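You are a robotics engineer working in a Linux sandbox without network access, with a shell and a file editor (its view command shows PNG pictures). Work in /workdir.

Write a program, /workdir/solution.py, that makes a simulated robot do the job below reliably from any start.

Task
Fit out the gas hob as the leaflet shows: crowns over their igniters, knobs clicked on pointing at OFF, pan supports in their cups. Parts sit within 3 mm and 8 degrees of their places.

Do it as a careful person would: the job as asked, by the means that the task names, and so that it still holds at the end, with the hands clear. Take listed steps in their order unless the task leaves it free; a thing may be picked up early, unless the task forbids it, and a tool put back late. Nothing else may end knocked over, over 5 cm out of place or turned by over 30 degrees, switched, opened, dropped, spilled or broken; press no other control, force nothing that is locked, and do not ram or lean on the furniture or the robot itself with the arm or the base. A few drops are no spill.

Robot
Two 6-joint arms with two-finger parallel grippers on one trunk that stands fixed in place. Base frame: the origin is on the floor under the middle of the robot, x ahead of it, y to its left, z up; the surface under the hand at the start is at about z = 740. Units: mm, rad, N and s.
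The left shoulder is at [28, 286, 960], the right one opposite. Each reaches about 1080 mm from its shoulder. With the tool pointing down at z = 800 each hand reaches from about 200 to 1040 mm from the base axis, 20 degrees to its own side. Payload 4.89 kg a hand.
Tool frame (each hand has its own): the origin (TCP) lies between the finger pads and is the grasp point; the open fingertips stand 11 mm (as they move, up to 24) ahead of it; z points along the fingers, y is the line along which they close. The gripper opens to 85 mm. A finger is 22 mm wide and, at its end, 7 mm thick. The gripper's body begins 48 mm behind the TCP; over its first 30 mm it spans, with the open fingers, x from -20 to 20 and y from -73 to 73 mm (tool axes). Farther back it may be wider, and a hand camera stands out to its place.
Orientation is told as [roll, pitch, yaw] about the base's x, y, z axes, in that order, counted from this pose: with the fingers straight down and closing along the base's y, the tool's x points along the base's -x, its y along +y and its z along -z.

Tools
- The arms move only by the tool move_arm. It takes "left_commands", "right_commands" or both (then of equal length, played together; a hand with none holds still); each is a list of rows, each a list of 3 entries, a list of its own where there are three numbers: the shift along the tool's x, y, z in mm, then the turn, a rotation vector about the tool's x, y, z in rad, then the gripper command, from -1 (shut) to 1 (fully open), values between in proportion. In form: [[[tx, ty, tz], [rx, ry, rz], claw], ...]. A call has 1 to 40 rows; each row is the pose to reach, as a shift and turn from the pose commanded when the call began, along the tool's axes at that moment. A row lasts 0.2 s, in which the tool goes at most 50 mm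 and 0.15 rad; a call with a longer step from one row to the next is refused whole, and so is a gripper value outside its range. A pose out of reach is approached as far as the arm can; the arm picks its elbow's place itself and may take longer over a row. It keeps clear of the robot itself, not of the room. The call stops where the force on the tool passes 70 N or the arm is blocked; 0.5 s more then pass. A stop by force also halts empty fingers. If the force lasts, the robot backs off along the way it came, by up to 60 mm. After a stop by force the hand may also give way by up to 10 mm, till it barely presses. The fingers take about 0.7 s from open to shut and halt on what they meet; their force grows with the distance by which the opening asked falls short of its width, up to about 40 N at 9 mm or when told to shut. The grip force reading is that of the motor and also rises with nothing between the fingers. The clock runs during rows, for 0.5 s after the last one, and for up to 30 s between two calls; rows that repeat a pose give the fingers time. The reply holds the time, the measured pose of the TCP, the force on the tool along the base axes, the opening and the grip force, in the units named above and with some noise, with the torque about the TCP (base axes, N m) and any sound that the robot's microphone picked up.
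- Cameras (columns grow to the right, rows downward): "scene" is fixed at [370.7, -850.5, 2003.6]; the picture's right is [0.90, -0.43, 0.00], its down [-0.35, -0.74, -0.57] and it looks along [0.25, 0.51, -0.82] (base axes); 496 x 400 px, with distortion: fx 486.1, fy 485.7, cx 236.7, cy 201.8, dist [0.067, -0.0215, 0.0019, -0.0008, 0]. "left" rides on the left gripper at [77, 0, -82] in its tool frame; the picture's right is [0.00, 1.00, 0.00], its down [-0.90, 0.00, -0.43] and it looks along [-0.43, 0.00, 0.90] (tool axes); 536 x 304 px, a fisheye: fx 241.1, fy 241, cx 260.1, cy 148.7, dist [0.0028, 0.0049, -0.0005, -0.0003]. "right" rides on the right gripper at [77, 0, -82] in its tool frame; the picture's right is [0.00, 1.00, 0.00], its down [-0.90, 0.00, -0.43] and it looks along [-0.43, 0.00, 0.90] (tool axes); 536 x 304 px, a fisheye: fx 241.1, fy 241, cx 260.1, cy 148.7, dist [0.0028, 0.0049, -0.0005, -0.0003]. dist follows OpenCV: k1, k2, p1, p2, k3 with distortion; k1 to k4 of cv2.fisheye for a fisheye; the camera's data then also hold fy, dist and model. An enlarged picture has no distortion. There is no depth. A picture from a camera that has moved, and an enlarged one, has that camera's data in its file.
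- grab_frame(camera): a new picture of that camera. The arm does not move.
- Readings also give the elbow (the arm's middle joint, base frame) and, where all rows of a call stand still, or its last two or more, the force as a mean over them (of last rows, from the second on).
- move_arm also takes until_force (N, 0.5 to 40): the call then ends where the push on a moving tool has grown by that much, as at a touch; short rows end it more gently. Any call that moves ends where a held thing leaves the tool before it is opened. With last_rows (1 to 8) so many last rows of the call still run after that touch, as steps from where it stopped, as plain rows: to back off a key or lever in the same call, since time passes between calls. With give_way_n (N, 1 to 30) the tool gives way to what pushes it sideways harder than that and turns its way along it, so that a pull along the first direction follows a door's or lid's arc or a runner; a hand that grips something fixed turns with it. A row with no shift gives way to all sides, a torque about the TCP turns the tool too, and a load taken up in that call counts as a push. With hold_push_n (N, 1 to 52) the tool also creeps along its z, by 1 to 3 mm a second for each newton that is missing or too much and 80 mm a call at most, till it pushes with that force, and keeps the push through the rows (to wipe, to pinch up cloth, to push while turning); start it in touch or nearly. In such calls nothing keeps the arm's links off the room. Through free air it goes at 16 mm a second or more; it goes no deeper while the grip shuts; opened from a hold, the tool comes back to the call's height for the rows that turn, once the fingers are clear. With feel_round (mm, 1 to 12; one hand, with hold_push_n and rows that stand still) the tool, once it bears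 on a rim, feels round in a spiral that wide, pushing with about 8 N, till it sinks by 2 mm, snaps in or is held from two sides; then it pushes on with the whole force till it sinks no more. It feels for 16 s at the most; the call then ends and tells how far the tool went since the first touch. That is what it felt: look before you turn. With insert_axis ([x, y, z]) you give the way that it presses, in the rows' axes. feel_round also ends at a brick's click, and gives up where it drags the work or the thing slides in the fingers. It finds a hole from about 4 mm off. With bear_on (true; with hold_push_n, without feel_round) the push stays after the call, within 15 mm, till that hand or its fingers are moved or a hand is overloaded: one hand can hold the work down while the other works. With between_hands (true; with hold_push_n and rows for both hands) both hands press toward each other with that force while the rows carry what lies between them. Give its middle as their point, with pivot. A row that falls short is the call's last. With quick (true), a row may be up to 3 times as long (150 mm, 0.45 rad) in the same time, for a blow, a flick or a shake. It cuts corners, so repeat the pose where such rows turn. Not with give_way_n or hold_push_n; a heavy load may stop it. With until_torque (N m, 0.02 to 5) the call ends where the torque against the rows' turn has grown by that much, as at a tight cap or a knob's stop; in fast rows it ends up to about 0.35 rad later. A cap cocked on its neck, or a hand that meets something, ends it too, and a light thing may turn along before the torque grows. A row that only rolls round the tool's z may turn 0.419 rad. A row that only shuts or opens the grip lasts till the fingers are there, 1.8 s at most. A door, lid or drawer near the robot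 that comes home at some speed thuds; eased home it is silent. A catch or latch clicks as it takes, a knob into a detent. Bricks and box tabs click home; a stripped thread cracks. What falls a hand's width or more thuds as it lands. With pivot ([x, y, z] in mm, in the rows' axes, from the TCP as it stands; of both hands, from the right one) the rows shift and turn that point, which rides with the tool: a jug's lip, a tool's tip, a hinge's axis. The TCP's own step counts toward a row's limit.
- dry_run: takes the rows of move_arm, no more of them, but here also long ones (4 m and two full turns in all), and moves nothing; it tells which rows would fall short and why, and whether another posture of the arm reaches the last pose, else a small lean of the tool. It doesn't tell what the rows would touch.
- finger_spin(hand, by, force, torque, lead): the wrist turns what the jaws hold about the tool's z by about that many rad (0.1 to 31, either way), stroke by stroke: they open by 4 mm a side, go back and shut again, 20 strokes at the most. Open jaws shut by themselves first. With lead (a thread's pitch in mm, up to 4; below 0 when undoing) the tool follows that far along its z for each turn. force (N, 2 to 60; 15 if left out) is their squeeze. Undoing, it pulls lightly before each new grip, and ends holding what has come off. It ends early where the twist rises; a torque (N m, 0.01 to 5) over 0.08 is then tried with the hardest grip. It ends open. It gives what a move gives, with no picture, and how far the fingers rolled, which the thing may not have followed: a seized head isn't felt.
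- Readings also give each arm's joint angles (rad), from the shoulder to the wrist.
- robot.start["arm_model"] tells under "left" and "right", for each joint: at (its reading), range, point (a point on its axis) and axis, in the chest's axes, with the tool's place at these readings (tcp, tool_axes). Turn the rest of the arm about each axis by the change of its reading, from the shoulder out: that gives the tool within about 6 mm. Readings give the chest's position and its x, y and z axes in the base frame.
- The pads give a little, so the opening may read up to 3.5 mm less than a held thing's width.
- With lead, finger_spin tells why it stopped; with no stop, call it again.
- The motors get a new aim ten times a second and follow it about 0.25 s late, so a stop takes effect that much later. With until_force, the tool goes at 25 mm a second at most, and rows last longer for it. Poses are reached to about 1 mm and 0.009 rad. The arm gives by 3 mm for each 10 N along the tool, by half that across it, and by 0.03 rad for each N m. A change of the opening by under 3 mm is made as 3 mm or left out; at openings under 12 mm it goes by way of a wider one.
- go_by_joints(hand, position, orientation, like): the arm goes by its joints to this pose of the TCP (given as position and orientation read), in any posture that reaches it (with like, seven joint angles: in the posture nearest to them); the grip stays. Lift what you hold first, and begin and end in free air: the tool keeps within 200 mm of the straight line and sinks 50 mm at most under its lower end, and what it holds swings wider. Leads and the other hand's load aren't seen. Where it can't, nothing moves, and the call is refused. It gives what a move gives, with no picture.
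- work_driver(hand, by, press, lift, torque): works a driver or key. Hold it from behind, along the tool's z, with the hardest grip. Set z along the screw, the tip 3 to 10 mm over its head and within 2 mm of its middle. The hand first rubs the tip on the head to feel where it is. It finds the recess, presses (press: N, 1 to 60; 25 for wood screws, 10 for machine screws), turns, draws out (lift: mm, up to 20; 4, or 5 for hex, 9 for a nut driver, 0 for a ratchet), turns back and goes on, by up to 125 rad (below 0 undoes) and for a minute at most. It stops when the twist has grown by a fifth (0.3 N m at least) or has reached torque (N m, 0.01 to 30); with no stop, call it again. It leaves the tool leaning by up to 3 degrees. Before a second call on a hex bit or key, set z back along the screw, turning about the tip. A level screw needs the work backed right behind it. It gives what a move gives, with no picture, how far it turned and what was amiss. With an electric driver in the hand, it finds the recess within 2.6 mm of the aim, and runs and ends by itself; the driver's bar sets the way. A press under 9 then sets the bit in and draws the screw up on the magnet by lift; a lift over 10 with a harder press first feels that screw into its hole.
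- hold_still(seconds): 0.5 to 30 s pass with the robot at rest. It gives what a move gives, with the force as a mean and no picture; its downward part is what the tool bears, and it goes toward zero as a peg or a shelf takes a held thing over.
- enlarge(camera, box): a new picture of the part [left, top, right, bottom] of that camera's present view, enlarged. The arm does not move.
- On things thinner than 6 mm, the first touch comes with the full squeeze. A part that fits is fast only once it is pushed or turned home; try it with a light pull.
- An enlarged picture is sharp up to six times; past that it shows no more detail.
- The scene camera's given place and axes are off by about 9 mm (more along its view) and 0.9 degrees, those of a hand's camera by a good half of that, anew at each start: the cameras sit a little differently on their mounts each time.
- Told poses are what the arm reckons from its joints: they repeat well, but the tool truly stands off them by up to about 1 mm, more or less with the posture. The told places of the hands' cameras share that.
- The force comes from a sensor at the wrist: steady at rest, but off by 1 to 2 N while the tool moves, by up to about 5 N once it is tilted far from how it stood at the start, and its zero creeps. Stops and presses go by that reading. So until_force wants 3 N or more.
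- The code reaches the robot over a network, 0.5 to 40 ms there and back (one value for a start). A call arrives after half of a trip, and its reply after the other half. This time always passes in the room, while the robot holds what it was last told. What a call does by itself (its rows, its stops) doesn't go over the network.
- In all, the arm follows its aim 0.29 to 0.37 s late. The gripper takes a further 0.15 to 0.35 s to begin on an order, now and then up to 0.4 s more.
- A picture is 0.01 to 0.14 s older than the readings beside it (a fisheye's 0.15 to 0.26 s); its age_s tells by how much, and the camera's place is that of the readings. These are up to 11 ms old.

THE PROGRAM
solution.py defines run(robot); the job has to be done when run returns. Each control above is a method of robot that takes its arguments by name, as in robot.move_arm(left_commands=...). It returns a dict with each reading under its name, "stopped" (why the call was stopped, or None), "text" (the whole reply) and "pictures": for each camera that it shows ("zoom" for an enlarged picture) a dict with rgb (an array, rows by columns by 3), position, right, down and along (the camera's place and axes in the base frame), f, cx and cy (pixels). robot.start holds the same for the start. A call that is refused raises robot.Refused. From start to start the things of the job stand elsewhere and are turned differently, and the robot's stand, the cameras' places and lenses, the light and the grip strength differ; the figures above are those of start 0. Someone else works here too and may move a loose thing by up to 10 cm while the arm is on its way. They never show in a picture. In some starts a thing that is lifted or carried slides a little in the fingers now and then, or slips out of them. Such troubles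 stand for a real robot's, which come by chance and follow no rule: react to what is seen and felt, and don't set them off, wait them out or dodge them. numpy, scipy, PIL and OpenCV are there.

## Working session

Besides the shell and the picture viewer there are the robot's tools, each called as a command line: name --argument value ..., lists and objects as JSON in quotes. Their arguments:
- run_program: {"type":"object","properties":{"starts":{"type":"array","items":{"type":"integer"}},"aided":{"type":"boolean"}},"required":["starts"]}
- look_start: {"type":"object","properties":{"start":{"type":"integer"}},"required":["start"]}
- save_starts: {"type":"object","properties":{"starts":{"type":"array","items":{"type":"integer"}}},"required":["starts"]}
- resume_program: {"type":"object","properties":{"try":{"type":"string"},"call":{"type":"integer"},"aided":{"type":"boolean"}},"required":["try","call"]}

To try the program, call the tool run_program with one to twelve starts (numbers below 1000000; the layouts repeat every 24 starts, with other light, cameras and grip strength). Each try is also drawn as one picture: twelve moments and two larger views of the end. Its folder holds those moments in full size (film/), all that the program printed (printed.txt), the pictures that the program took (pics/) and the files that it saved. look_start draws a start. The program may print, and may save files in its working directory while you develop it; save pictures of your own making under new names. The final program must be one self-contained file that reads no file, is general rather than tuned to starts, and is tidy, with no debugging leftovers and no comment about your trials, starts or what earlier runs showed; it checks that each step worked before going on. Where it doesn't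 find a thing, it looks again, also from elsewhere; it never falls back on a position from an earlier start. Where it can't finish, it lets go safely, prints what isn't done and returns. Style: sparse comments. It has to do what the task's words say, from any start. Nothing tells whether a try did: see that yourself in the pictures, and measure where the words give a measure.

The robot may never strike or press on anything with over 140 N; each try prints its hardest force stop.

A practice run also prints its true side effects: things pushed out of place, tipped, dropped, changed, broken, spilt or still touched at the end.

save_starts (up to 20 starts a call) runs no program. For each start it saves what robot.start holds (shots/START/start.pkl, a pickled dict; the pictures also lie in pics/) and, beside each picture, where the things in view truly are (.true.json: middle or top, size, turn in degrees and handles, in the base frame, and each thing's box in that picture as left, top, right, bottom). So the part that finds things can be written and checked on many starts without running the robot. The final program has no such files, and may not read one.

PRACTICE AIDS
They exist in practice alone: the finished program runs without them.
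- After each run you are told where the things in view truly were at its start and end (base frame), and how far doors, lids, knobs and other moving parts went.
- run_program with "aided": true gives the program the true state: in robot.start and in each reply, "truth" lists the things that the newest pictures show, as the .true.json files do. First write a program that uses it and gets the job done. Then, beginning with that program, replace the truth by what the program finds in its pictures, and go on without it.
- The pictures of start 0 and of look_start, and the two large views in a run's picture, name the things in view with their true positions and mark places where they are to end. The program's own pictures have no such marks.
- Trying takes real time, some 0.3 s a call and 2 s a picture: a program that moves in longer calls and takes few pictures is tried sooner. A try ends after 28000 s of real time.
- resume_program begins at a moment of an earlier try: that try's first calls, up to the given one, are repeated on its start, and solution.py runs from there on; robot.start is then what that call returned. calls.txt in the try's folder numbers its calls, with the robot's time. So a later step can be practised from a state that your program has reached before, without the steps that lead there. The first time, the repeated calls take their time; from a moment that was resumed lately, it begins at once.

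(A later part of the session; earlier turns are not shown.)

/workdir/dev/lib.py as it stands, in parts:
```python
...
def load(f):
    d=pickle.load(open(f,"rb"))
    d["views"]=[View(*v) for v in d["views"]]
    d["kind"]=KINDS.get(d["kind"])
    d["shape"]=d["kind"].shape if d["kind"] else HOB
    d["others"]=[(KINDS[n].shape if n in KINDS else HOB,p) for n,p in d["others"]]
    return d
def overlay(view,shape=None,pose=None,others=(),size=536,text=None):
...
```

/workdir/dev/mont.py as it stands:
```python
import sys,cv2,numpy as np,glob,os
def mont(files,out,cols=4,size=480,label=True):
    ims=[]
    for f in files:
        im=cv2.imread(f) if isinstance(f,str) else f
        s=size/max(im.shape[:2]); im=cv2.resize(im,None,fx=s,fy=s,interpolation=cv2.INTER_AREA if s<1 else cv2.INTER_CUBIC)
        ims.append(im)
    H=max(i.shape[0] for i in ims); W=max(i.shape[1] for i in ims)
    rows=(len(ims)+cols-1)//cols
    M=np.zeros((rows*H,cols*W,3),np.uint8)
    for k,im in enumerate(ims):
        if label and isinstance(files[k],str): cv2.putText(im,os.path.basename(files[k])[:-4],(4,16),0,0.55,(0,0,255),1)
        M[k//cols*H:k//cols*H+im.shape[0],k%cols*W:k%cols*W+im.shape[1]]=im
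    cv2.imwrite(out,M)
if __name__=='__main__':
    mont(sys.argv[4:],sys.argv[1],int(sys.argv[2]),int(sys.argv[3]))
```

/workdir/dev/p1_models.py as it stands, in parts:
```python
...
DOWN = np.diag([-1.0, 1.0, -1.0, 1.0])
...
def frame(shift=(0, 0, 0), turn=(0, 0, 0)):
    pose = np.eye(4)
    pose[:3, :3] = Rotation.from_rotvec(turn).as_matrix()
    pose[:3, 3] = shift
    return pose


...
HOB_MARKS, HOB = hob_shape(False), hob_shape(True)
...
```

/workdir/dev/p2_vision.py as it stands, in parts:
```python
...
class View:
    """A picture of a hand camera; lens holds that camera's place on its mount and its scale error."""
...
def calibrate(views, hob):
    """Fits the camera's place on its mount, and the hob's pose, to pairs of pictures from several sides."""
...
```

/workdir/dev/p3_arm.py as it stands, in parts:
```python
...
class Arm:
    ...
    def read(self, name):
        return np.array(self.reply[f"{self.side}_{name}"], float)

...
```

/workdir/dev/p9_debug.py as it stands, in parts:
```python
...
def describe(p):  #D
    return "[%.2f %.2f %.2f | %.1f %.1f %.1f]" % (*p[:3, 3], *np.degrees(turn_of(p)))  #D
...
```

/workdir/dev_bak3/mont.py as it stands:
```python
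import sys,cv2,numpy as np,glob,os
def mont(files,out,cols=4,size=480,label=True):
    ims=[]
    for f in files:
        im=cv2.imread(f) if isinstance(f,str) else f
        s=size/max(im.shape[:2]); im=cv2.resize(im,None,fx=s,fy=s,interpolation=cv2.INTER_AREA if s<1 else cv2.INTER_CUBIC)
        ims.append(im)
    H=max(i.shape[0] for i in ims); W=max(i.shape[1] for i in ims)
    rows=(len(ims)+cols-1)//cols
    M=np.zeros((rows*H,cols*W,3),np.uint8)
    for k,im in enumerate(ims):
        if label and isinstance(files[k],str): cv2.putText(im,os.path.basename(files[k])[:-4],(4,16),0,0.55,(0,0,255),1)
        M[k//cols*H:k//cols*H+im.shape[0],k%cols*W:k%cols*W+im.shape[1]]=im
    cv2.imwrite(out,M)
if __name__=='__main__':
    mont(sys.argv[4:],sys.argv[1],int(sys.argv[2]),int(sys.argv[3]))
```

```bash
cd /workdir; for f in runs/02[3468]_start*/log.txt; do echo "$f $(grep ' lens ' $f | cut -c1-75 | tr '\n' ' ')"; awk '/== (long|square) support/{c=1; printf "   %s %s %s:", $2, $4, $5} c&&/^held/{printf " %s", $0; c=2} c==2&&/^down/{printf " | %s %s %s %s", $1,$2,$3,$4} /^seated/&&c{print ""; c=0} /TROUBLE/&&c{print " T"; c=0}' $f | cut -c1-230 | head -3; done
```

```text
runs/023_start1/log.txt right lens [  1.64  -2.64 -11.13  -8.45   0.77   3.26  -2.89] [714.78  14.6 left lens [ 0.37  3.94 -0.69  9.24 -0.01  6.83 -3.13] [716.18  15.51 782.6  
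   long left True: T
   long left True: held [-0.91 -1.03 0.40 | -0.2 0.1 -0.0] 0.888 5.9 | down [ 0.42 -0.65 | down [-0.08 -0.35 -0.58]
   square right True: held [-0.89 0.24 -0.43 | 0.1 0.1 -0.1] 0.898 5.9 | down [-0.43 -0.07 -1.37]
runs/023_start15/log.txt right lens [ 3.1   1.08 -5.41 -5.26 -4.59  2.22  0.26] [714.74 -34.4  784.1 left lens [-2.61 -2.85 -2.89  2.07  6.39  3.76 -3.13] [715.97 -35.91 782.   
   long left True: held [0.07 -0.29 0.57 | -0.3 0.1 0.0] 0.821 6.0 | down [0.04 0.2 2.46] | down [-0.26 0.3 2.36] | down [-1.56 1.8 0.06]
   square right True: held [-0.07 -0.20 -0.13 | -0.0 -0.0 -0.1] 0.978 6.0 | down [-0.64 -0.32 -0.77]
runs/023_start16/log.txt right lens [  0.52   1.26 -11.67  -1.79  -0.18   3.7   -2.65] [715.52 -35.1 left lens [ 1.2   0.12  2.33  1.36 -0.89 -3.05 -2.94] [716.47 -34.08 782.51 
   long left True: held [-1.25 -0.45 0.46 | 0.1 -0.0 -0.0] 0.882 6.0 | down [-0.76 -0.65 1.1
   square right True: held [-0.68 -0.03 -0.61 | 0.0 0.2 -0.1] 0.913 6.0 | down [-0.13 0.47 -1.23]
runs/023_start17/log.txt right lens [ 3.55  0.91  7.14  0.91  5.49  0.35 -1.43] [714.94 -34.62 783.6 left lens [ 6.46  3.54 -0.42  4.86  0.11 -0.69 -4.34] [716.64 -33.12 782.16 
   long left True: held [-1.52 0.34 0.81 | -0.0 -0.1 0.0] 0.925 6.0 | down [ 0.03 -0.32 | down [-0.17 -0.12 2.93] | down [-2.57 -0.82 -0.17]
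   square right True: held [-0.70 -0.06 -0.71 | -0.0 0.3 -0.2] 0.909 6.0 | down [ 0.68 -0.13
runs/023_start19/log.txt right lens [-1.89 -0.41 -4.4  -5.32  7.84 -3.45 -0.78] [714.76  15.75 783.0 left lens [-3.36 -1.54  0.54 -3.73  0.67 -4.7  -3.01] [714.21  14.66 782.05 
   long left True: held [0.32 -0.71 0.76 | -0.0 -0.1 -0.1] 0.938 5.9 | down [ 0.28 -0.03
   square right True: held [0.34 0.86 -0.25 | 0.1 0.1 0.2] 0.831 5.9 | down [ 0.26 0.11
runs/023_start2/log.txt right lens [-3.33  3.55  0.24  4.14  5.55 -0.04 -1.23] [715.34  13.91 782.5 left lens [-1.25  4.75 -5.47  0.79  3.82 -9.86 -1.27] [714.22  15.44 781.63 
   long left True: held [-1.08 -0.18 0.81 | -0.1 0.4 0.1] 0.872 5.9 | down [-0.29 0.19 0.04]
   square right True: held [-0.64 -0.12 -0.58 | -0.0 0.2 0.2] 0.846 5.9 | down [-0.67 0.67 -1.19]
runs/023_start20/log.txt right lens [ 3.69  0.67  3.16 -5.62 -1.94  9.11 -1.41] [715.56 -35.18 783.4 left lens [-1.68  1.73 -0.26 -4.31  2.96  6.35 -4.  ] [714.85 -35.34 782.42 
   long left True: held [-0.59 -0.31 0.70 | -0.0 -0.0 0.1] 0.888 5.9 | down [-0.1 -0.05 0.1
   square right True: T
   square right True: held [-0.58 -0.26 -0.71 | -0.1 -0.1 -0.3] 0.843 5.9 | down [ 0.02 0.26
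runs/023_start21/log.txt right lens [ 4.65  4.58  0.02 -7.77 -2.34 -7.84 -4.02] [715.53  64.17 783.2 left lens [ 2.55  2.93 -9.09 10.57 -2.07 -1.55 -3.23] [714.8   65.77 781.85 
   long left True: held [0.56 -0.12 0.92 | 0.0 -0.3 0.0] 0.828 6.1 | down [ 0.26 -0.07
   square right True: held [0.06 2.19 -2.90 | 2.9 -0.3 0.0] 0.867 6.1 | down [-0.07 0.12 -1.54]
runs/023_start22/log.txt right lens [ 0.07  0.26  0.12 -2.82 -8.08  9.67 -2.52] [714.99  64.44 783.4 left lens [ 4.29  4.41 13.67  6.42  4.83  0.43 -0.46] [714.24  66.98 781.84 
   long left True: held [-0.48 0.67 0.81 | 0.1 -0.4 -0.1] 0.961 6.1 | down [-0.09 -0.33 2.1 | down [ 0.01 -0.53
   square right True: held [-0.45 0.24 -0.32 | 0.1 0.1 -0.1] 0.89 6.1 | down [-0.55 0.29 -1.37]
runs/023_start23/log.txt right lens [ 2.04 -4.19  3.34  4.3  -7.7  -2.21 -2.59] [714.81 -34.63 782.3 left lens [-5.62  0.66 10.07  9.05  8.37 -7.07 -1.41] [715.57 -36.39 782.12 
   long left True: held [-0.50 0.66 0.63 | 0.2 0.0 0.1] 0.847 7.9 | down [0.09 0.81 0.17]
   square right True: held [-0.36 0.38 -0.56 | -0.2 -0.1 0.1] 0.896 5.9 | down [-0.38 -0.5 -1.49]
runs/023_start7/log.txt right lens [ 1.16 -1.02  5.32  2.13 -8.59 -9.31 -0.03] [715.06  64.93 782.8 left lens [-1.23  1.09 -1.72  1.64  6.   -3.93 -3.66] [717.06  64.41 782.4  
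   long left True: held [1.27 -0.08 0.87 | 0.1 0.2 0.0] 0.852 5.9 | down [-0.3 -0.06 3.16] | down [-0.7 0.04 2.66] | down [-2.9 0.14 -0.14]
   square right True: held [-0.19 0.29 -0.52 | 0.1 0.1 -0.1] 0.903 5.9 | down [-0. -0.29 -1.29]
runs/023_start9/log.txt right lens [-2.13  2.5   2.83 -2.96 -8.94  2.26 -1.53] [715.28  14.08 783.2 left lens [-5.87 -3.39 -4.63  2.21 -0.42 -6.61 -2.19] [715.09  14.73 782.36 
   long left True: held [0.98 0.30 0.52 | 0.3 -0.1 0.1] 0.915 6.0 | down [ 0.26 0.29
   square right True: held [-0.65 0.64 0.14 | 0.0 0.0 0.0] 0.885 6.0 | down [-0.06 0.33 -0.67]
runs/024_start0/log.txt right lens [ 1.07  0.37 11.55 -1.   -4.17  2.85  0.65] [715.27  14.6  782.9 left lens [-4.39  4.45  2.92  2.25 -1.82 -4.93 -4.89] [714.06  14.65 782.29 
   long left True: held [0.90 -0.31 0.57 | 0.1 -0.1 -0.0] 0.918 5.9 | down [ 0.39 -0.15
   square right True: held [0.47 0.22 -0.34 | 0.1 0.2 0.0] 0.936 5.9 | down [-0.19 0.03 -1.31]
runs/024_start11/log.txt right lens [ 1.61 -4.52  5.91  3.58 -3.67  1.79 -2.14] [715.63  64.43 782.9 left lens [-3.34  0.22  2.3  -0.41 -8.05  2.7   0.25] [714.93  65.47 781.62 
   long left True: held [-1.13 -0.21 0.90 | -0.0 0.1 -0.1] 0.951 6.0 | down [-0.3 0.27 -0.13]
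   square right True: held [0.04 0.77 -0.63 | 0.2 0.2 -0.0] 0.906 6.0 | down [-0.33 0.18 -1.23]
runs/024_start3/log.txt right lens [ 0.2  -4.35  6.08 -0.38  4.77 -8.8  -3.68] [715.26  13.76 783.1 left lens [ 1.05 -3.84 11.86 10.39  8.14  6.05 -2.13] [714.65  14.05 782.16 
   long left True: held [-0.94 0.41 0.64 | -0.4 0.1 0.0] 0.891 6.0 | down [ 0.18 0.12
   square right True: held [-0.46 1.47 -2.62 | 2.4 0.3 0.1] 0.862 6.0 | down [-0.29 0.27 -1.13]
runs/024_start4/log.txt right lens [ -0.46  -0.82  -0.82 -15.37  -8.39  11.53  -1.55] [715.88 114.8 left lens [  1.74  -2.1  -11.73  -4.84   1.57   7.11  -1.24] [714.23 115.26 
   square right True: held [-0.77 0.10 -0.13 | 0.1 0.2 -0.2] 0.966 6.0 | down [-0.61 -0.28 -0.84]
runs/024_start5/log.txt right lens [-3.98 -0.45 10.49 -4.59 -1.3  -0.23  0.02] [714.93  14.72 783.2 left lens [ 1.15 -1.44  1.49  1.39  5.7   1.29 -3.1 ] [715.27  15.07 783.28 
   long left True: T
   long left True: T
   long left True: held [-0.98 0.05 0.70 | 0.1 0.1 0.1] 0.867 6.0 | down [ 0.68 -0.1
runs/024_start8/log.txt right lens [-0.78 -3.06 13.82  1.88 -1.12  0.62 -2.18] [716.23  64.28 783.1 left lens [  4.36   1.76   2.97 -12.16   3.9   -1.86  -5.48] [715.82  66.66 
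   square right True: held [-0.27 0.14 -0.32 | 0.1 -0.0 -0.1] 0.961 6.1 | down [ 0.3 0.05
runs/026_start30/log.txt right lens [  0.09   4.38  -0.42  10.42 -10.1   -0.12  -0.5 ] [714.85 114.2 left lens [  5.2    0.06 -10.79  -8.51   3.63  -0.18  -0.14] [715.81 117.13 
   long left True: T
   long left True: held [-1.50 -0.24 0.60 | -0.0 0.1 -0.1] 0.925 6.0 | down [-0.91 -0.52 0.08]
   square right True: held [-0.56 0.06 -0.05 | 0.1 0.0 0.0] 0.873 6.0 | down [-0.22 -0.38 -0.98]
runs/026_start34/log.txt right lens [-4.75  0.41  8.91  7.89 -5.43  2.45 -4.21] [714.85 -34.31 782.3 left lens [-1.98 -2.24  5.36  6.41 -1.14 -0.61 -3.57] [715.53 -33.89 780.93 
   long left True: held [0.68 -0.36 0.96 | -0.2 0.1 0.0] 0.969 5.9 | down [-0.06 -0.48 2.08] | down [-0.56 -0.38 0.08]
   square right True: T
runs/026_start36/log.txt right lens [ 1.    4.94 -6.15  9.47  2.43  8.9   0.42] [565.44 414.41 783.4 left lens [  2.51   1.82  -0.05 -10.2   -3.49   4.47  -1.11] [565.62 414.91 
   long left True: held [-0.40 -0.37 0.54 | 0.0 0.1 -0.1] 0.905 6.0 | down [ 0.48 -0.32 | down [-0.02 -0.32 3.75] | down [ 0.28 -0.92 held [1.13 -0.11 -4.68 | -0.1 -1.9 0.0] 0.94 6.0 | down [ 0.34 0.07
   square left True: T
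   square left True: held [-1.07 -0.22 0.81 | -0.0 0.2 -0.1] 0.997 6.0 | down [0.41 0.04 0.2
runs/026_start37/log.txt right lens [-3.77  4.22 -7.69  8.76  1.61  2.14  2.01] [714.81  14.39 784.4 left lens [-8.66  4.54 -5.93 -3.47  5.04 10.92 -5.2 ] [715.35  13.07 782.04 
   long left True: held [0.20 -0.15 0.88 | 0.1 -0.5 -0.0] 0.959 6.0 | down [-0.12 0.44 -0.59]
   square right True: T
   square right True: held [-0.09 0.16 0.31 | 0.2 0.1 -0.1] 0.97 6.0 | down [ 0.1 -0.07
runs/026_start38/log.txt right lens [-1.96  1.34  2.35  4.3   2.04 13.75 -1.53] [716.2  -35.31 784.4 left lens [ 2.95  1.66 -8.98  5.85 -5.13 -4.69 -6.18] [715.78 -36.67 780.67 
   long left True: T
   square right True: held [-0.33 -0.10 -0.35 | -0.1 0.0 -0.1] 0.958 5.9 | down [ 0.25 0.08
runs/026_start42/log.txt right lens [-3.03  0.88  1.96  2.23 -2.85  6.07 -3.64] [715.56 -84.44 782.5 left lens [-0.36  3.46 -1.61 -5.58  7.99  4.   -1.64] [714.51 -86.17 781.73 
   long left True: held [0.64 0.63 0.69 | 0.1 -0.2 -0.1] 0.887 6.0 | down [-0.06 0.62 0.15]
   square right True: T
   square right True: held [-0.56 0.61 -0.07 | 0.1 0.3 0.0] 0.876 6.0 | down [-0.11 -0.02 -1.7
runs/028_start107/log.txt right lens [-4.08 -0.98  3.58  3.17 -2.76 -3.46 -0.28] [715.48  64.63 782.9 left lens [  0.38  -5.56 -15.19 -12.73  -3.67  -4.07  -1.5 ] [715.36  63.35 
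   long left True: held [1.37 -0.31 3.46 | -0.3 0.3 0.2] 0.843 6.0 | down [-0.48 0.3 5.17] | down [-0.08 0.9 5.07] | down [-2.18 1.8 2.27] held [-0.68 -0.02 0.42 | -0.0 1.0 0.0] 0.851 6.0 | down [-0.59 0.48 4.46] | down [-1.19 0.5
   long left True: held [1.42 -0.59 3.39 | -0.1 0.1 0.0] 0.897 6.0 | down [-0.16 -0.34 5.65] | down [-1.26 0.56 2.85] | down [-1.56 2.56 2.35] held [-0.30 0.09 -0.11 | 0.1 0.6 0.1] 0.9 6.0 | down [0.16 0.18 5.77] | down [-0.84 0.9
   long left True: held [0.46 0.14 2.98 | 0.1 0.1 -0.1] 0.854 7.9 | down [-0.02 0.36 2.9 | down [ 0.18 -0.04 | down [-0.92 0.36 2.5 held [0.47 0.45 0.35 | 0.5 -0.4 -0.0] 0.854 7.9 | down [-0.26 -0.07 2.7 | down [-0.06 0.03 2.9 | d
```

```bash
cd /workdir; cat dev/show.py; cat dev/lib.py
```

```text
exec(open("/workdir/dev/lib.py").read())
run,cols,size=sys.argv[1],int(sys.argv[2]),int(sys.argv[3])
ims=[]
for n in sys.argv[4:]:
    f=glob.glob(f"/workdir/runs/{run}*/k{int(n):03d}_*.pkl")[0]
    d=load(f)
    for v in d["views"]: ims.append(overlay(v,d["shape"],d["pose"],d["others"],size,os.path.basename(f)[:-4]))
mont(ims,"/workdir/v/a.png",cols,size)
import sys, pickle, json, glob, time, os
src = "".join(open(f"/workdir/dev/{n}").read() for n in sorted(os.listdir("/workdir/dev")) if n[0]=="p" and n[1].isdigit())
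exec(compile(src, "solution", "exec"))
sys.path.insert(0,"/workdir/dev")
from mont import mont
def bgr(p): return cv2.cvtColor(np.asarray(p["rgb"] if isinstance(p,dict) else p.picture["rgb"],np.uint8),cv2.COLOR_RGB2BGR)
def truth(S):
    out=[]
    for f in glob.glob(f"/workdir/shots/{S}/pics/*.true.json"):
        d=json.load(open(f))
        if isinstance(d,dict):
            d=[v for v in d.values() if isinstance(v,list)][0]
        for t in d:
            if not any(t["centre"]==o["centre"] for o in out): out.append(t)
    return out
np.set_printoptions(suppress=True,precision=3,linewidth=160)
KINDS={k.name:k for k in ROUND_KINDS+[LONG,SQUARE]}
def load(f):
    d=pickle.load(open(f,"rb"))
    d["views"]=[View(*v) for v in d["views"]]
    d["kind"]=KINDS.get(d["kind"])
    d["shape"]=d["kind"].shape if d["kind"] else HOB
    d["others"]=[(KINDS[n].shape if n in KINDS else HOB,p) for n,p in d["others"]]
    return d
def overlay(view,shape=None,pose=None,others=(),size=536,text=None):
    im=bgr(view); s=size/max(im.shape[:2]); im=cv2.resize(im,None,fx=s,fy=s,interpolation=cv2.INTER_CUBIC)
    if pose is not None:
        pts,_,px,n,sg=view.edges(shape,pose,others)
        if len(pts):
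            near=max(1.0,0.35*view.pixels_per_mm(pose,pts)); o,st=view.nearest_edges(px,n,sg,1.5*near)
            for q,g in zip(px,(np.abs(o)<near)&(st>0.18)):
                cv2.circle(im,tuple(np.rint(((q+.5)*s-.5)*8).astype(int)),10,(0,200,0) if g else (255,0,255),-1,cv2.LINE_AA,3)
    if text: cv2.putText(im,text,(4,16),0,0.55,(0,0,255),1)
    return im
```

```bash
cd /workdir; grep ' lens ' runs/028_start107/log.txt; awk '/^== /{p=($0 ~ / left True| left False/)} p' runs/028_start107/log.txt | head -70 | grep -v '   #' | cut -c1-170; python3 dev/show.py 028 2 760 75 76
```

```text
right lens [-4.08 -0.98  3.58  3.17 -2.76 -3.46 -0.28] [715.48  64.63 782.92] -0.001 [1.   1.   0.96 0.98 0.99 1.   0.92 0.98 0.99 0.99 0.98 0.99 0.99 1.  ]
left lens [  0.38  -5.56 -15.19 -12.73  -3.67  -4.07  -1.5 ] [715.36  63.35 782.46] -0.0 [1.   1.   0.96 0.98 0.99 0.97 0.96 0.99 0.33 0.53 0.88 0.95 0.99 0.98]
== medium crown left True [640.4  -95.33] [0.   0.   0.55] [0.   0.   0.14] t 191.4
sight medium crown [0.23 -1.60 -0.90 | -0.0 0.0 -0.3] 0.626
shut 52.0 53.5 43.5 [ 0.1 -0.7  1. ]
held [-0.34 -0.61 3.34 | -0.8 -1.1 -0.0] 0.517 52.0
target [0.33 -0.20 0.12 | 0.0 -0.0 -0.0] 0.787
trim [-0.07  0.33 18.1 ] [-0.3  0.3 -0.3]
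down [0.23 0.43 2.7 ] [-0.1  0.   0.8] 0.132
sight medium crown [0.75 -0.92 -0.35 | -0.1 -0.0 -0.5] 0.587
seated? [0.75 -0.92 -0.35 | -0.1 -0.0 -0.5]
== left knob left True [858.99 607.47] [-0.  -0.   2.6] [0.   0.   0.29] t 280.4
sight knob [0.28 -0.01 0.01 | 0.0 0.0 -0.2] 0.944
shut 12.0 12 44.1 [-0.5 -0.8  0.8]
held [-0.60 0.08 2.22 | 0.0 2.2 -0.0] 0.989 12.0
target [-0.15 0.23 -0.11 | 0.0 -0.0 0.0] 0.824
trim [ 0.25 -0.02 16.26] [-0.9 -0.1  0.6]
down [-0.65  0.28 11.86] [ 0.2 -0.1  0.7]
press 52 {'feel_round': 4} [-0.4 -0.1  3.7]  snap  or is held from two sides; the commanded pose is now the measured one
push [0.55 0.88 1.86] [-0.4 -0.1  3.7]  snap
sight knob [0.13 -0.04 -0.42 | 0.0 0.1 -0.1] 0.966
seated? [0.13 -0.04 -0.42 | 0.0 0.1 -0.1]
== relay knob left False [999.5  371.92] [ 0.15 -0.02  0.14] [ 0.15  0.   -0.03] t 559.5
sight knob [0.10 0.35 -0.10 | -0.0 -0.0 0.6] 0.977
shut 12.0 12 44.3 [ 0.3 -0.4  0.8]
set down [ 0.94 -0.21 -0.8 ]
== middle knob left True [640.32 -46.62] [ 0.    0.   -0.03] [0.   0.   0.41] t 586.8
sight knob [1.52 -0.78 -0.30 | 0.0 -0.0 -0.1] 0.912
shut 12.0 12 43.6 [0.2 0.1 1.2]
held [-1.77 0.01 2.58 | 0.1 0.5 -0.0] 0.903 12.0
target [0.61 0.10 0.04 | 0.0 0.0 -0.0] 0.0
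trim [ 0.36  0.73 16.22] [0.4 0.3 0.7]
down [-0.04  0.33 12.82] [0.2 0.2 1.5]
press 52 {'feel_round': 4} [-0.6  0.7  4.7]  snap  or is held from two sides; the commanded pose is now the measured one
push [-0.94  1.23  2.22] [-0.6  0.7  4.7]  snap
sight knob [0.31 0.29 0.02 | 0.0 0.2 -0.2] 0.932
seated? [0.31 0.29 0.02 | 0.0 0.2 -0.2]
== relay knob left False [1027.09  466.39] [ 0.28  0.1  -0.32] [ 0.3   0.01 -0.03] t 613.4
sight knob [-0.38 -0.03 0.09 | 0.0 -0.0 -0.0] 0.964
shut 12.0 12 43.6 [-0.1 -0.7  1.3]
set down [-0.03  0.19 -0.11]
== right knob left True [640.32 -46.62] [ 0.    0.   -0.03] [0.   0.   0.52] t 643.4
sight knob [0.69 -1.43 -0.19 | 0.0 -0.0 -0.4] 0.896
shut 12.0 12 44.1 [ 0.3 -0.5  1.2]
held [-1.49 -0.15 1.48 | 0.1 2.4 0.0] 0.937 12.0
target [0.24 0.04 0.03 | -0.0 0.0 0.0] 0.0
trim [-0.09  0.49 16.42] [-0.4  0.2  0.6]
down [-0.29 -0.11 11.52] [0.  0.8 1.4]
press 52 {'feel_round': 4} [0.1 0.1 3.4]  snap  or is held from two sides; the commanded pose is now the measured one
push [0.41 1.19 1.12] [0.1 0.1 3.4]  snap
sight knob [0.09 0.01 -0.02 | -0.1 0.3 0.1] 0.966
seated? [0.09 0.01 -0.02 | -0.1 0.3 0.1]
inspect large cap left
sight large cap [0.47 0.87 -1.24 | 0.1 0.1 0.0] 0.931
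seated? [-0.43 -0.03 -0.79 | 0.1 0.1 -0.0]
inspect medium cap left
```

View /workdir/v/a.png

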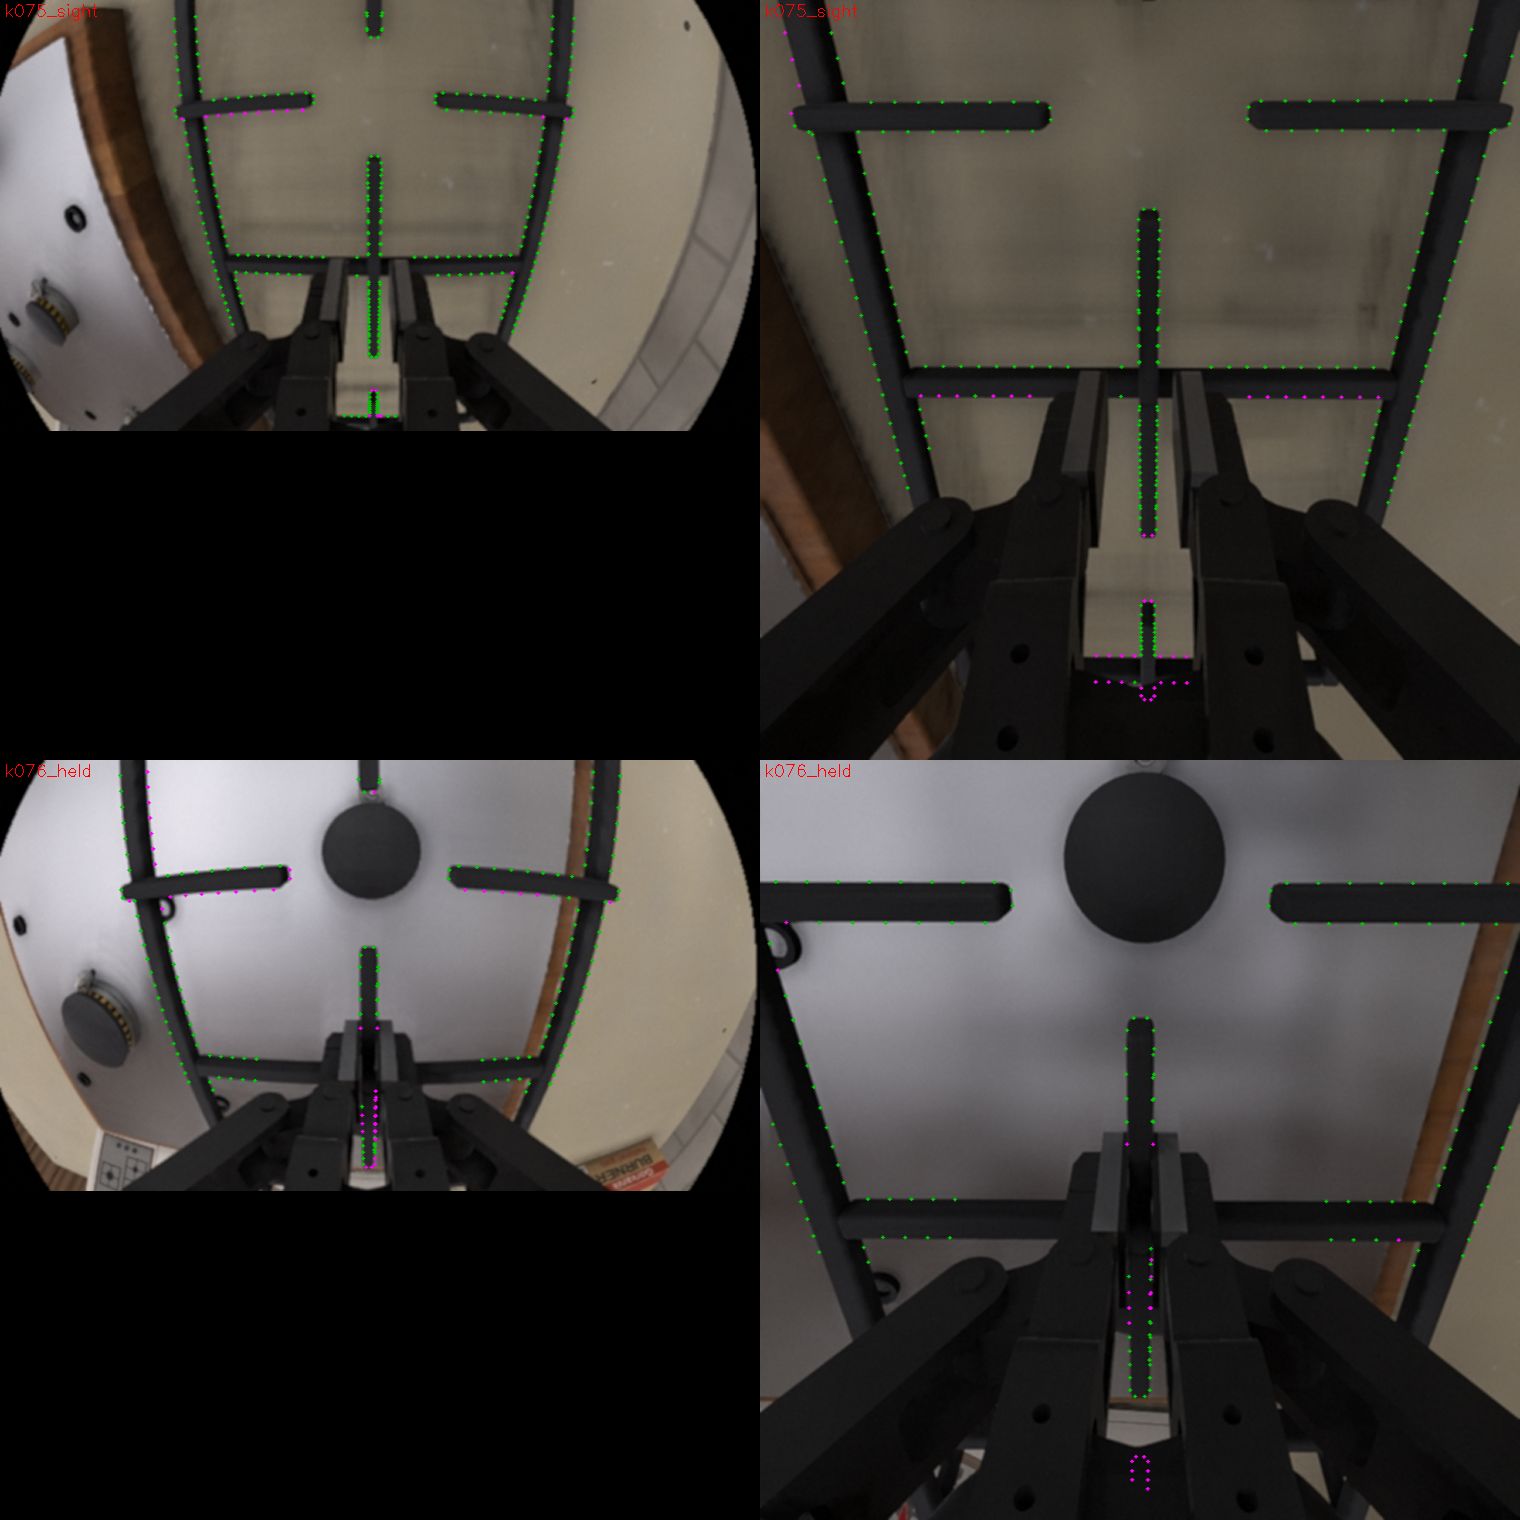

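```bash
cd /workdir; ls runs/028_start107/k00[1-3]*; cat > /tmp/c1.py <<'E'
exec(open("/workdir/dev/lib.py").read())
d=pickle.load(open("/workdir/runs/028_start107/k002_cal.pkl","rb"))
lens=np.zeros(7)
views=[View(p,lens,o) for p,_,o in d["views"]]
hob,shares=calibrate(views,d["hob"])
print(lens*[1,1,1,1e3,1e3,1e3,1e3],hob[:3,3],np.round(shares,2))
ims=[overlay(v,HOB_MARKS,hob,(),500,str(k)) for k,v in enumerate(views)]
mont(ims[4:12],"/workdir/v/a.png",4,500)
for drop in range(7):
    lens[:]=0
    vs=[v for k,v in enumerate(views) if k//2!=drop]
    h,s=calibrate(vs,d["hob"])
    print(drop,lens*[1,1,1,1e3,1e3,1e3,1e3],h[:3,3],np.round(s,2))
E
python3 /tmp/c1.py
```

```text
runs/028_start107/k001_cal.pkl
runs/028_start107/k002_cal.pkl
runs/028_start107/k003_survey.pkl
[  0.384  -5.561 -15.188 -12.725  -3.673  -4.072  -1.496] [715.359  63.354 782.461] [1.   1.   0.96 0.98 0.99 0.97 0.96 0.99 0.33 0.53 0.88 0.95 0.99 0.98]
0 [  0.774  -5.753 -15.434 -13.529  -5.513  -3.187  -0.367] [715.364  63.183 782.469] [0.97 0.98 0.99 1.   0.95 0.99 0.36 0.57 0.88 0.94 0.99 0.98]
1 [  0.638  -5.299 -15.067 -11.556  -4.501  -4.052  -0.86 ] [715.297  63.289 782.165] [1.   1.   0.99 0.95 0.99 0.99 0.34 0.57 0.96 0.95 0.99 0.98]
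2 [  0.412  -5.376 -15.289 -12.232  -3.568  -4.093  -1.68 ] [715.313  63.408 782.564] [1.   1.   0.96 0.97 0.95 0.97 0.4  0.71 0.87 0.94 0.99 0.98]
3 [  0.487  -4.417 -15.641 -10.076  -3.814  -4.037  -2.771] [715.356  63.407 783.403] [1.   1.   1.   0.98 0.95 0.92 0.51 0.79 0.88 0.94 0.99 0.93]
4 [  0.194  -5.597 -15.116 -12.765  -3.238  -4.302  -1.468] [715.344  63.323 782.405] [1.   1.   0.98 0.97 0.99 0.98 0.97 0.99 0.93 0.94 0.99 0.99]
5 [  0.246  -5.67  -15.604 -12.854  -2.875  -4.04   -0.155] [715.431  63.535 782.486] [1.   1.   1.   0.98 0.99 0.94 0.93 0.87 0.47 0.78 0.99 0.99]
6 [  0.598  -5.637 -15.163 -13.139  -5.765   3.445  -1.936] [715.35   62.164 782.494] [1.   1.   0.94 0.97 0.99 0.94 0.95 0.99 0.39 0.67 0.91 0.94]
```

View /workdir/v/a.png

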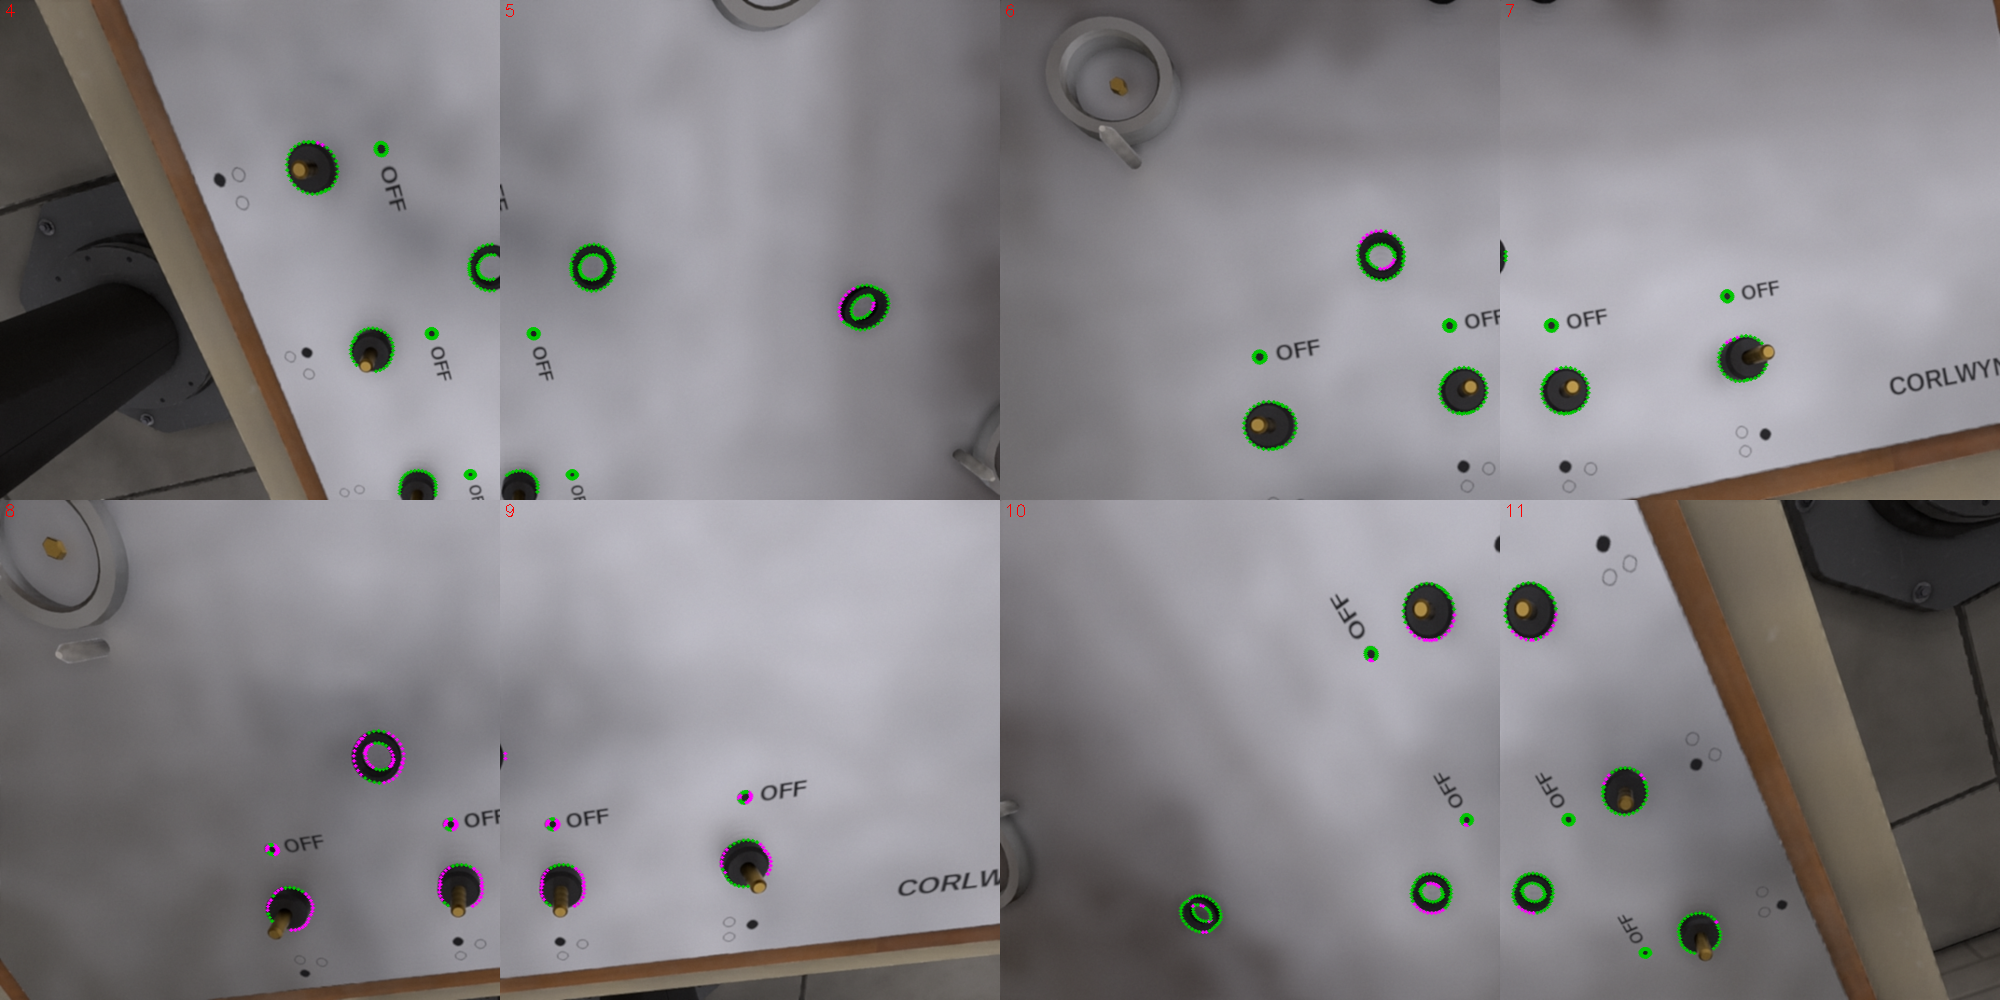

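save_starts --starts '[107]'

```text
shots/107: start.pkl, pics/000_scene.true.json, pics/000_right.true.json, pics/000_left.true.json
```

```bash
cd /workdir; cat > /tmp/c2.py <<'E'
exec(open("/workdir/dev/lib.py").read())
for S in sorted(os.listdir("shots"),key=int):
    st=pickle.load(open(f"shots/{S}/start.pkl","rb"))
    out=[]
    for side in ("left","right"):
        p=st["pictures"][side]
        tool=frame(st[side+"_position"],Rotation.from_euler("xyz",st[side+"_orientation"]).as_rotvec())@DOWN
        v=View(p,np.zeros(7),85)
        out.append(describe(inv(tool)@v.tool)+" f %.1f age %s"%(p["f"],p.get("age_s")))
    print(S,*out)
for r in sorted(glob.glob("runs/02[38]_start*")):
    a=[]
    for k in ("001","002"):
        d=pickle.load(open(glob.glob(r+f"/k{k}_*")[0],"rb"))
        a.append([v[0].get("age_s") for v in d["views"][:4]])
    print(r,a)
print({k:v for k,v in d["views"][0][0].items() if k!="rgb"})
E
python3 /tmp/c2.py
```

```text
0 [1.02 0.49 0.92 | 0.1 0.1 -0.0] f 241.1 age 0.207 [-0.29 -0.49 -0.20 | 0.0 0.0 0.0] f 241.1 age 0.156
1 [-0.68 1.27 0.72 | 0.0 -0.1 -0.1] f 241.1 age 0.252 [0.35 -0.00 -0.36 | -0.0 -0.1 -0.2] f 241.1 age 0.201
2 [0.83 0.95 1.03 | 0.1 -0.1 0.0] f 241.1 age 0.193 [-0.21 -0.68 -0.61 | 0.1 -0.2 -0.0] f 241.1 age 0.215
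3 [0.53 0.84 0.84 | 0.0 -0.0 -0.1] f 241.1 age 0.197 [-0.31 0.08 -0.20 | 0.0 -0.1 -0.1] f 241.1 age 0.158
4 [0.89 -0.34 0.89 | -0.0 -0.0 -0.0] f 241.1 age 0.23 [-0.39 -0.15 -0.38 | -0.0 -0.0 -0.1] f 241.1 age 0.198
5 [0.09 0.79 0.69 | 0.0 0.0 0.0] f 241.1 age 0.181 [-0.28 -0.55 -0.48 | 0.0 -0.1 -0.0] f 241.1 age 0.246
6 [1.24 -0.36 0.84 | 0.0 -0.0 -0.0] f 241.1 age 0.251 [-0.62 -0.38 -0.42 | 0.0 -0.1 0.0] f 241.1 age 0.197
7 [-1.47 -0.33 0.94 | 0.1 -0.1 0.0] f 241.1 age 0.19 [0.30 0.27 -0.70 | 0.0 -0.1 0.1] f 241.1 age 0.197
8 [0.08 0.78 0.68 | -0.0 -0.0 0.1] f 241.1 age 0.24 [-0.16 -0.39 -0.55 | -0.0 -0.1 0.1] f 241.1 age 0.181
9 [0.75 -1.06 0.95 | 0.1 -0.0 0.1] f 241.1 age 0.216 [-0.41 -0.19 -0.21 | 0.1 -0.0 0.0] f 241.1 age 0.203
10 [0.77 0.57 0.86 | -0.0 -0.0 0.0] f 241.1 age 0.191 [-0.07 -0.29 -0.29 | 0.0 0.0 0.1] f 241.1 age 0.186
11 [0.57 -0.25 0.87 | -0.1 -0.1 -0.1] f 241.1 age 0.202 [-0.40 -0.07 -0.20 | -0.1 -0.1 -0.0] f 241.1 age 0.2
12 [0.40 0.77 0.51 | -0.0 -0.1 0.0] f 241.1 age 0.24 [-0.54 -0.55 -0.43 | 0.0 -0.2 0.1] f 241.1 age 0.201
13 [1.12 -0.32 0.62 | 0.1 -0.1 0.1] f 241.1 age 0.252 [-0.26 -0.39 -0.36 | 0.1 -0.0 0.1] f 241.1 age 0.175
14 [1.06 0.20 0.77 | -0.1 -0.1 0.0] f 241.1 age 0.22 [-0.44 -0.06 -0.54 | -0.1 -0.1 0.0] f 241.1 age 0.22
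15 [-0.35 -1.18 1.05 | -0.0 0.0 -0.1] f 241.1 age 0.229 [-0.20 0.65 -0.61 | 0.0 -0.0 -0.0] f 241.1 age 0.201
16 [-0.98 0.93 1.03 | 0.0 -0.0 -0.1] f 241.1 age 0.194 [-0.05 0.10 -0.34 | 0.0 -0.1 -0.1] f 241.1 age 0.219
17 [-1.03 1.22 0.68 | -0.0 -0.1 -0.1] f 241.1 age 0.251 [0.48 0.06 -0.51 | -0.0 -0.2 -0.1] f 241.1 age 0.223
18 [0.69 0.14 0.80 | 0.0 -0.1 0.0] f 241.1 age 0.18 [-0.50 -0.47 -0.19 | -0.1 -0.1 0.1] f 241.1 age 0.24
19 [1.36 -0.58 1.06 | 0.1 -0.1 0.0] f 241.1 age 0.202 [-0.85 -0.56 -0.55 | -0.0 -0.0 0.0] f 241.1 age 0.262
20 [0.47 -0.68 0.78 | -0.1 -0.0 -0.0] f 241.1 age 0.209 [-0.61 0.28 -0.41 | -0.1 -0.0 0.0] f 241.1 age 0.209
21 [0.67 0.75 0.88 | 0.1 -0.1 0.0] f 241.1 age 0.256 [-0.25 -0.60 -0.65 | 0.1 -0.1 0.0] f 241.1 age 0.211
22 [0.30 1.50 0.79 | 0.0 -0.0 -0.0] f 241.1 age 0.203 [-0.07 -0.51 -0.37 | -0.0 -0.1 -0.0] f 241.1 age 0.165
23 [-0.47 -1.06 0.92 | -0.0 -0.1 0.1] f 241.1 age 0.183 [-0.13 0.44 -0.34 | -0.1 0.0 -0.0] f 241.1 age 0.192
24 [-0.05 -1.32 1.15 | 0.0 -0.0 0.1] f 241.1 age 0.204 [-0.44 0.44 -0.34 | -0.0 -0.1 0.1] f 241.1 age 0.25
25 [0.88 0.10 0.49 | -0.0 -0.0 -0.0] f 241.1 age 0.227 [-0.31 -0.23 -0.40 | -0.1 -0.0 0.0] f 241.1 age 0.212
26 [0.02 1.36 0.91 | -0.1 0.0 -0.0] f 241.1 age 0.164 [0.30 -0.47 -0.70 | 0.0 -0.0 -0.1] f 241.1 age 0.194
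27 [1.05 -0.34 0.95 | 0.0 0.0 0.0] f 241.1 age 0.225 [-0.52 -0.21 -0.43 | -0.0 0.1 -0.0] f 241.1 age 0.18
28 [0.98 1.18 0.98 | -0.1 -0.0 -0.0] f 241.1 age 0.233 [0.09 -0.46 -0.41 | -0.1 0.0 0.1] f 241.1 age 0.225
29 [1.04 0.60 0.74 | 0.1 -0.0 -0.0] f 241.1 age 0.186 [-0.49 -0.44 -0.59 | 0.0 -0.1 -0.0] f 241.1 age 0.212
30 [-1.14 0.94 0.56 | -0.1 -0.1 -0.1] f 241.1 age 0.204 [0.07 -0.16 -0.44 | 0.0 -0.1 -0.1] f 241.1 age 0.242
31 [0.08 -0.78 0.78 | -0.0 -0.1 0.1] f 241.1 age 0.182 [-0.35 0.04 -0.25 | -0.1 -0.0 0.1] f 241.1 age 0.229
32 [-0.09 1.41 0.81 | 0.0 -0.1 -0.1] f 241.1 age 0.17 [0.19 -0.44 -0.61 | -0.0 -0.1 -0.1] f 241.1 age 0.236
33 [1.07 -0.99 0.78 | -0.0 -0.1 0.1] f 241.1 age 0.176 [-1.27 0.12 -0.36 | -0.0 -0.1 0.1] f 241.1 age 0.206
34 [-0.87 0.64 0.72 | -0.0 -0.0 0.0] f 241.1 age 0.186 [0.27 -0.10 -0.14 | -0.0 0.0 -0.0] f 241.1 age 0.222
35 [1.12 0.05 0.33 | -0.1 -0.2 -0.1] f 241.1 age 0.166 [-0.77 -0.35 -0.57 | -0.1 -0.1 -0.1] f 241.1 age 0.223
36 [-0.23 0.91 0.86 | 0.0 0.0 0.0] f 241.1 age 0.234 [0.14 0.16 0.04 | 0.0 -0.0 0.0] f 241.1 age 0.184
37 [-0.25 -0.89 0.65 | 0.2 -0.1 -0.1] f 241.1 age 0.229 [-0.65 -0.19 -0.36 | 0.1 -0.1 -0.1] f 241.1 age 0.2
38 [0.19 -1.19 1.00 | -0.0 -0.1 -0.0] f 241.1 age 0.196 [-0.41 0.52 -0.61 | 0.0 -0.1 -0.1] f 241.1 age 0.18
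39 [0.74 0.91 1.04 | -0.0 -0.0 0.1] f 241.1 age 0.231 [-0.09 -0.78 -0.60 | -0.0 0.0 0.1] f 241.1 age 0.235
107 [-1.49 -1.44 3.41 | 0.1 -0.0 -0.0] f 241.1 age 0.186 [-0.28 -0.02 -0.48 | 0.1 -0.1 0.1] f 241.1 age 0.188
runs/023_start1 [[0.204, 0.211, 0.207, 0.214], [0.245, 0.242, 0.228, 0.225]]
runs/023_start15 [[0.207, 0.213, 0.198, 0.228], [0.211, 0.231, 0.229, 0.226]]
runs/023_start16 [[0.227, 0.21, 0.23, 0.213], [0.218, 0.214, 0.215, 0.188]]
runs/023_start17 [[0.193, 0.199, 0.196, 0.193], [0.222, 0.242, 0.219, 0.226]]
runs/023_start19 [[0.231, 0.261, 0.258, 0.231], [0.183, 0.179, 0.199, 0.196]]
runs/023_start2 [[0.226, 0.199, 0.204, 0.2], [0.19, 0.197, 0.168, 0.175]]
runs/023_start20 [[0.221, 0.218, 0.211, 0.208], [0.214, 0.21, 0.207, 0.204]]
runs/023_start21 [[0.206, 0.21, 0.203, 0.22], [0.256, 0.249, 0.233, 0.24]]
runs/023_start22 [[0.185, 0.182, 0.195, 0.191], [0.198, 0.175, 0.177, 0.197]]
runs/023_start23 [[0.189, 0.185, 0.208, 0.204], [0.163, 0.16, 0.172, 0.159]]
runs/023_start7 [[0.208, 0.202, 0.191, 0.208], [0.18, 0.187, 0.2, 0.184]]
runs/023_start9 [[0.212, 0.195, 0.192, 0.212], [0.199, 0.219, 0.206, 0.203]]
runs/028_start107 [[0.175, 0.182, 0.184, 0.2], [0.191, 0.188, 0.2, 0.197]]
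{'position': array([ 581.7,   65.4, 1109.1]), 'right': array([ 0.371,  0.929, -0.004]), 'down': array([ 0.911, -0.364,  0.194]), 'along': array([ 0.178, -0.075, -0.981]), 'f': 583.0, 'cx': 481.4, 'cy': 446.8, 'age_s': 0.191}
```

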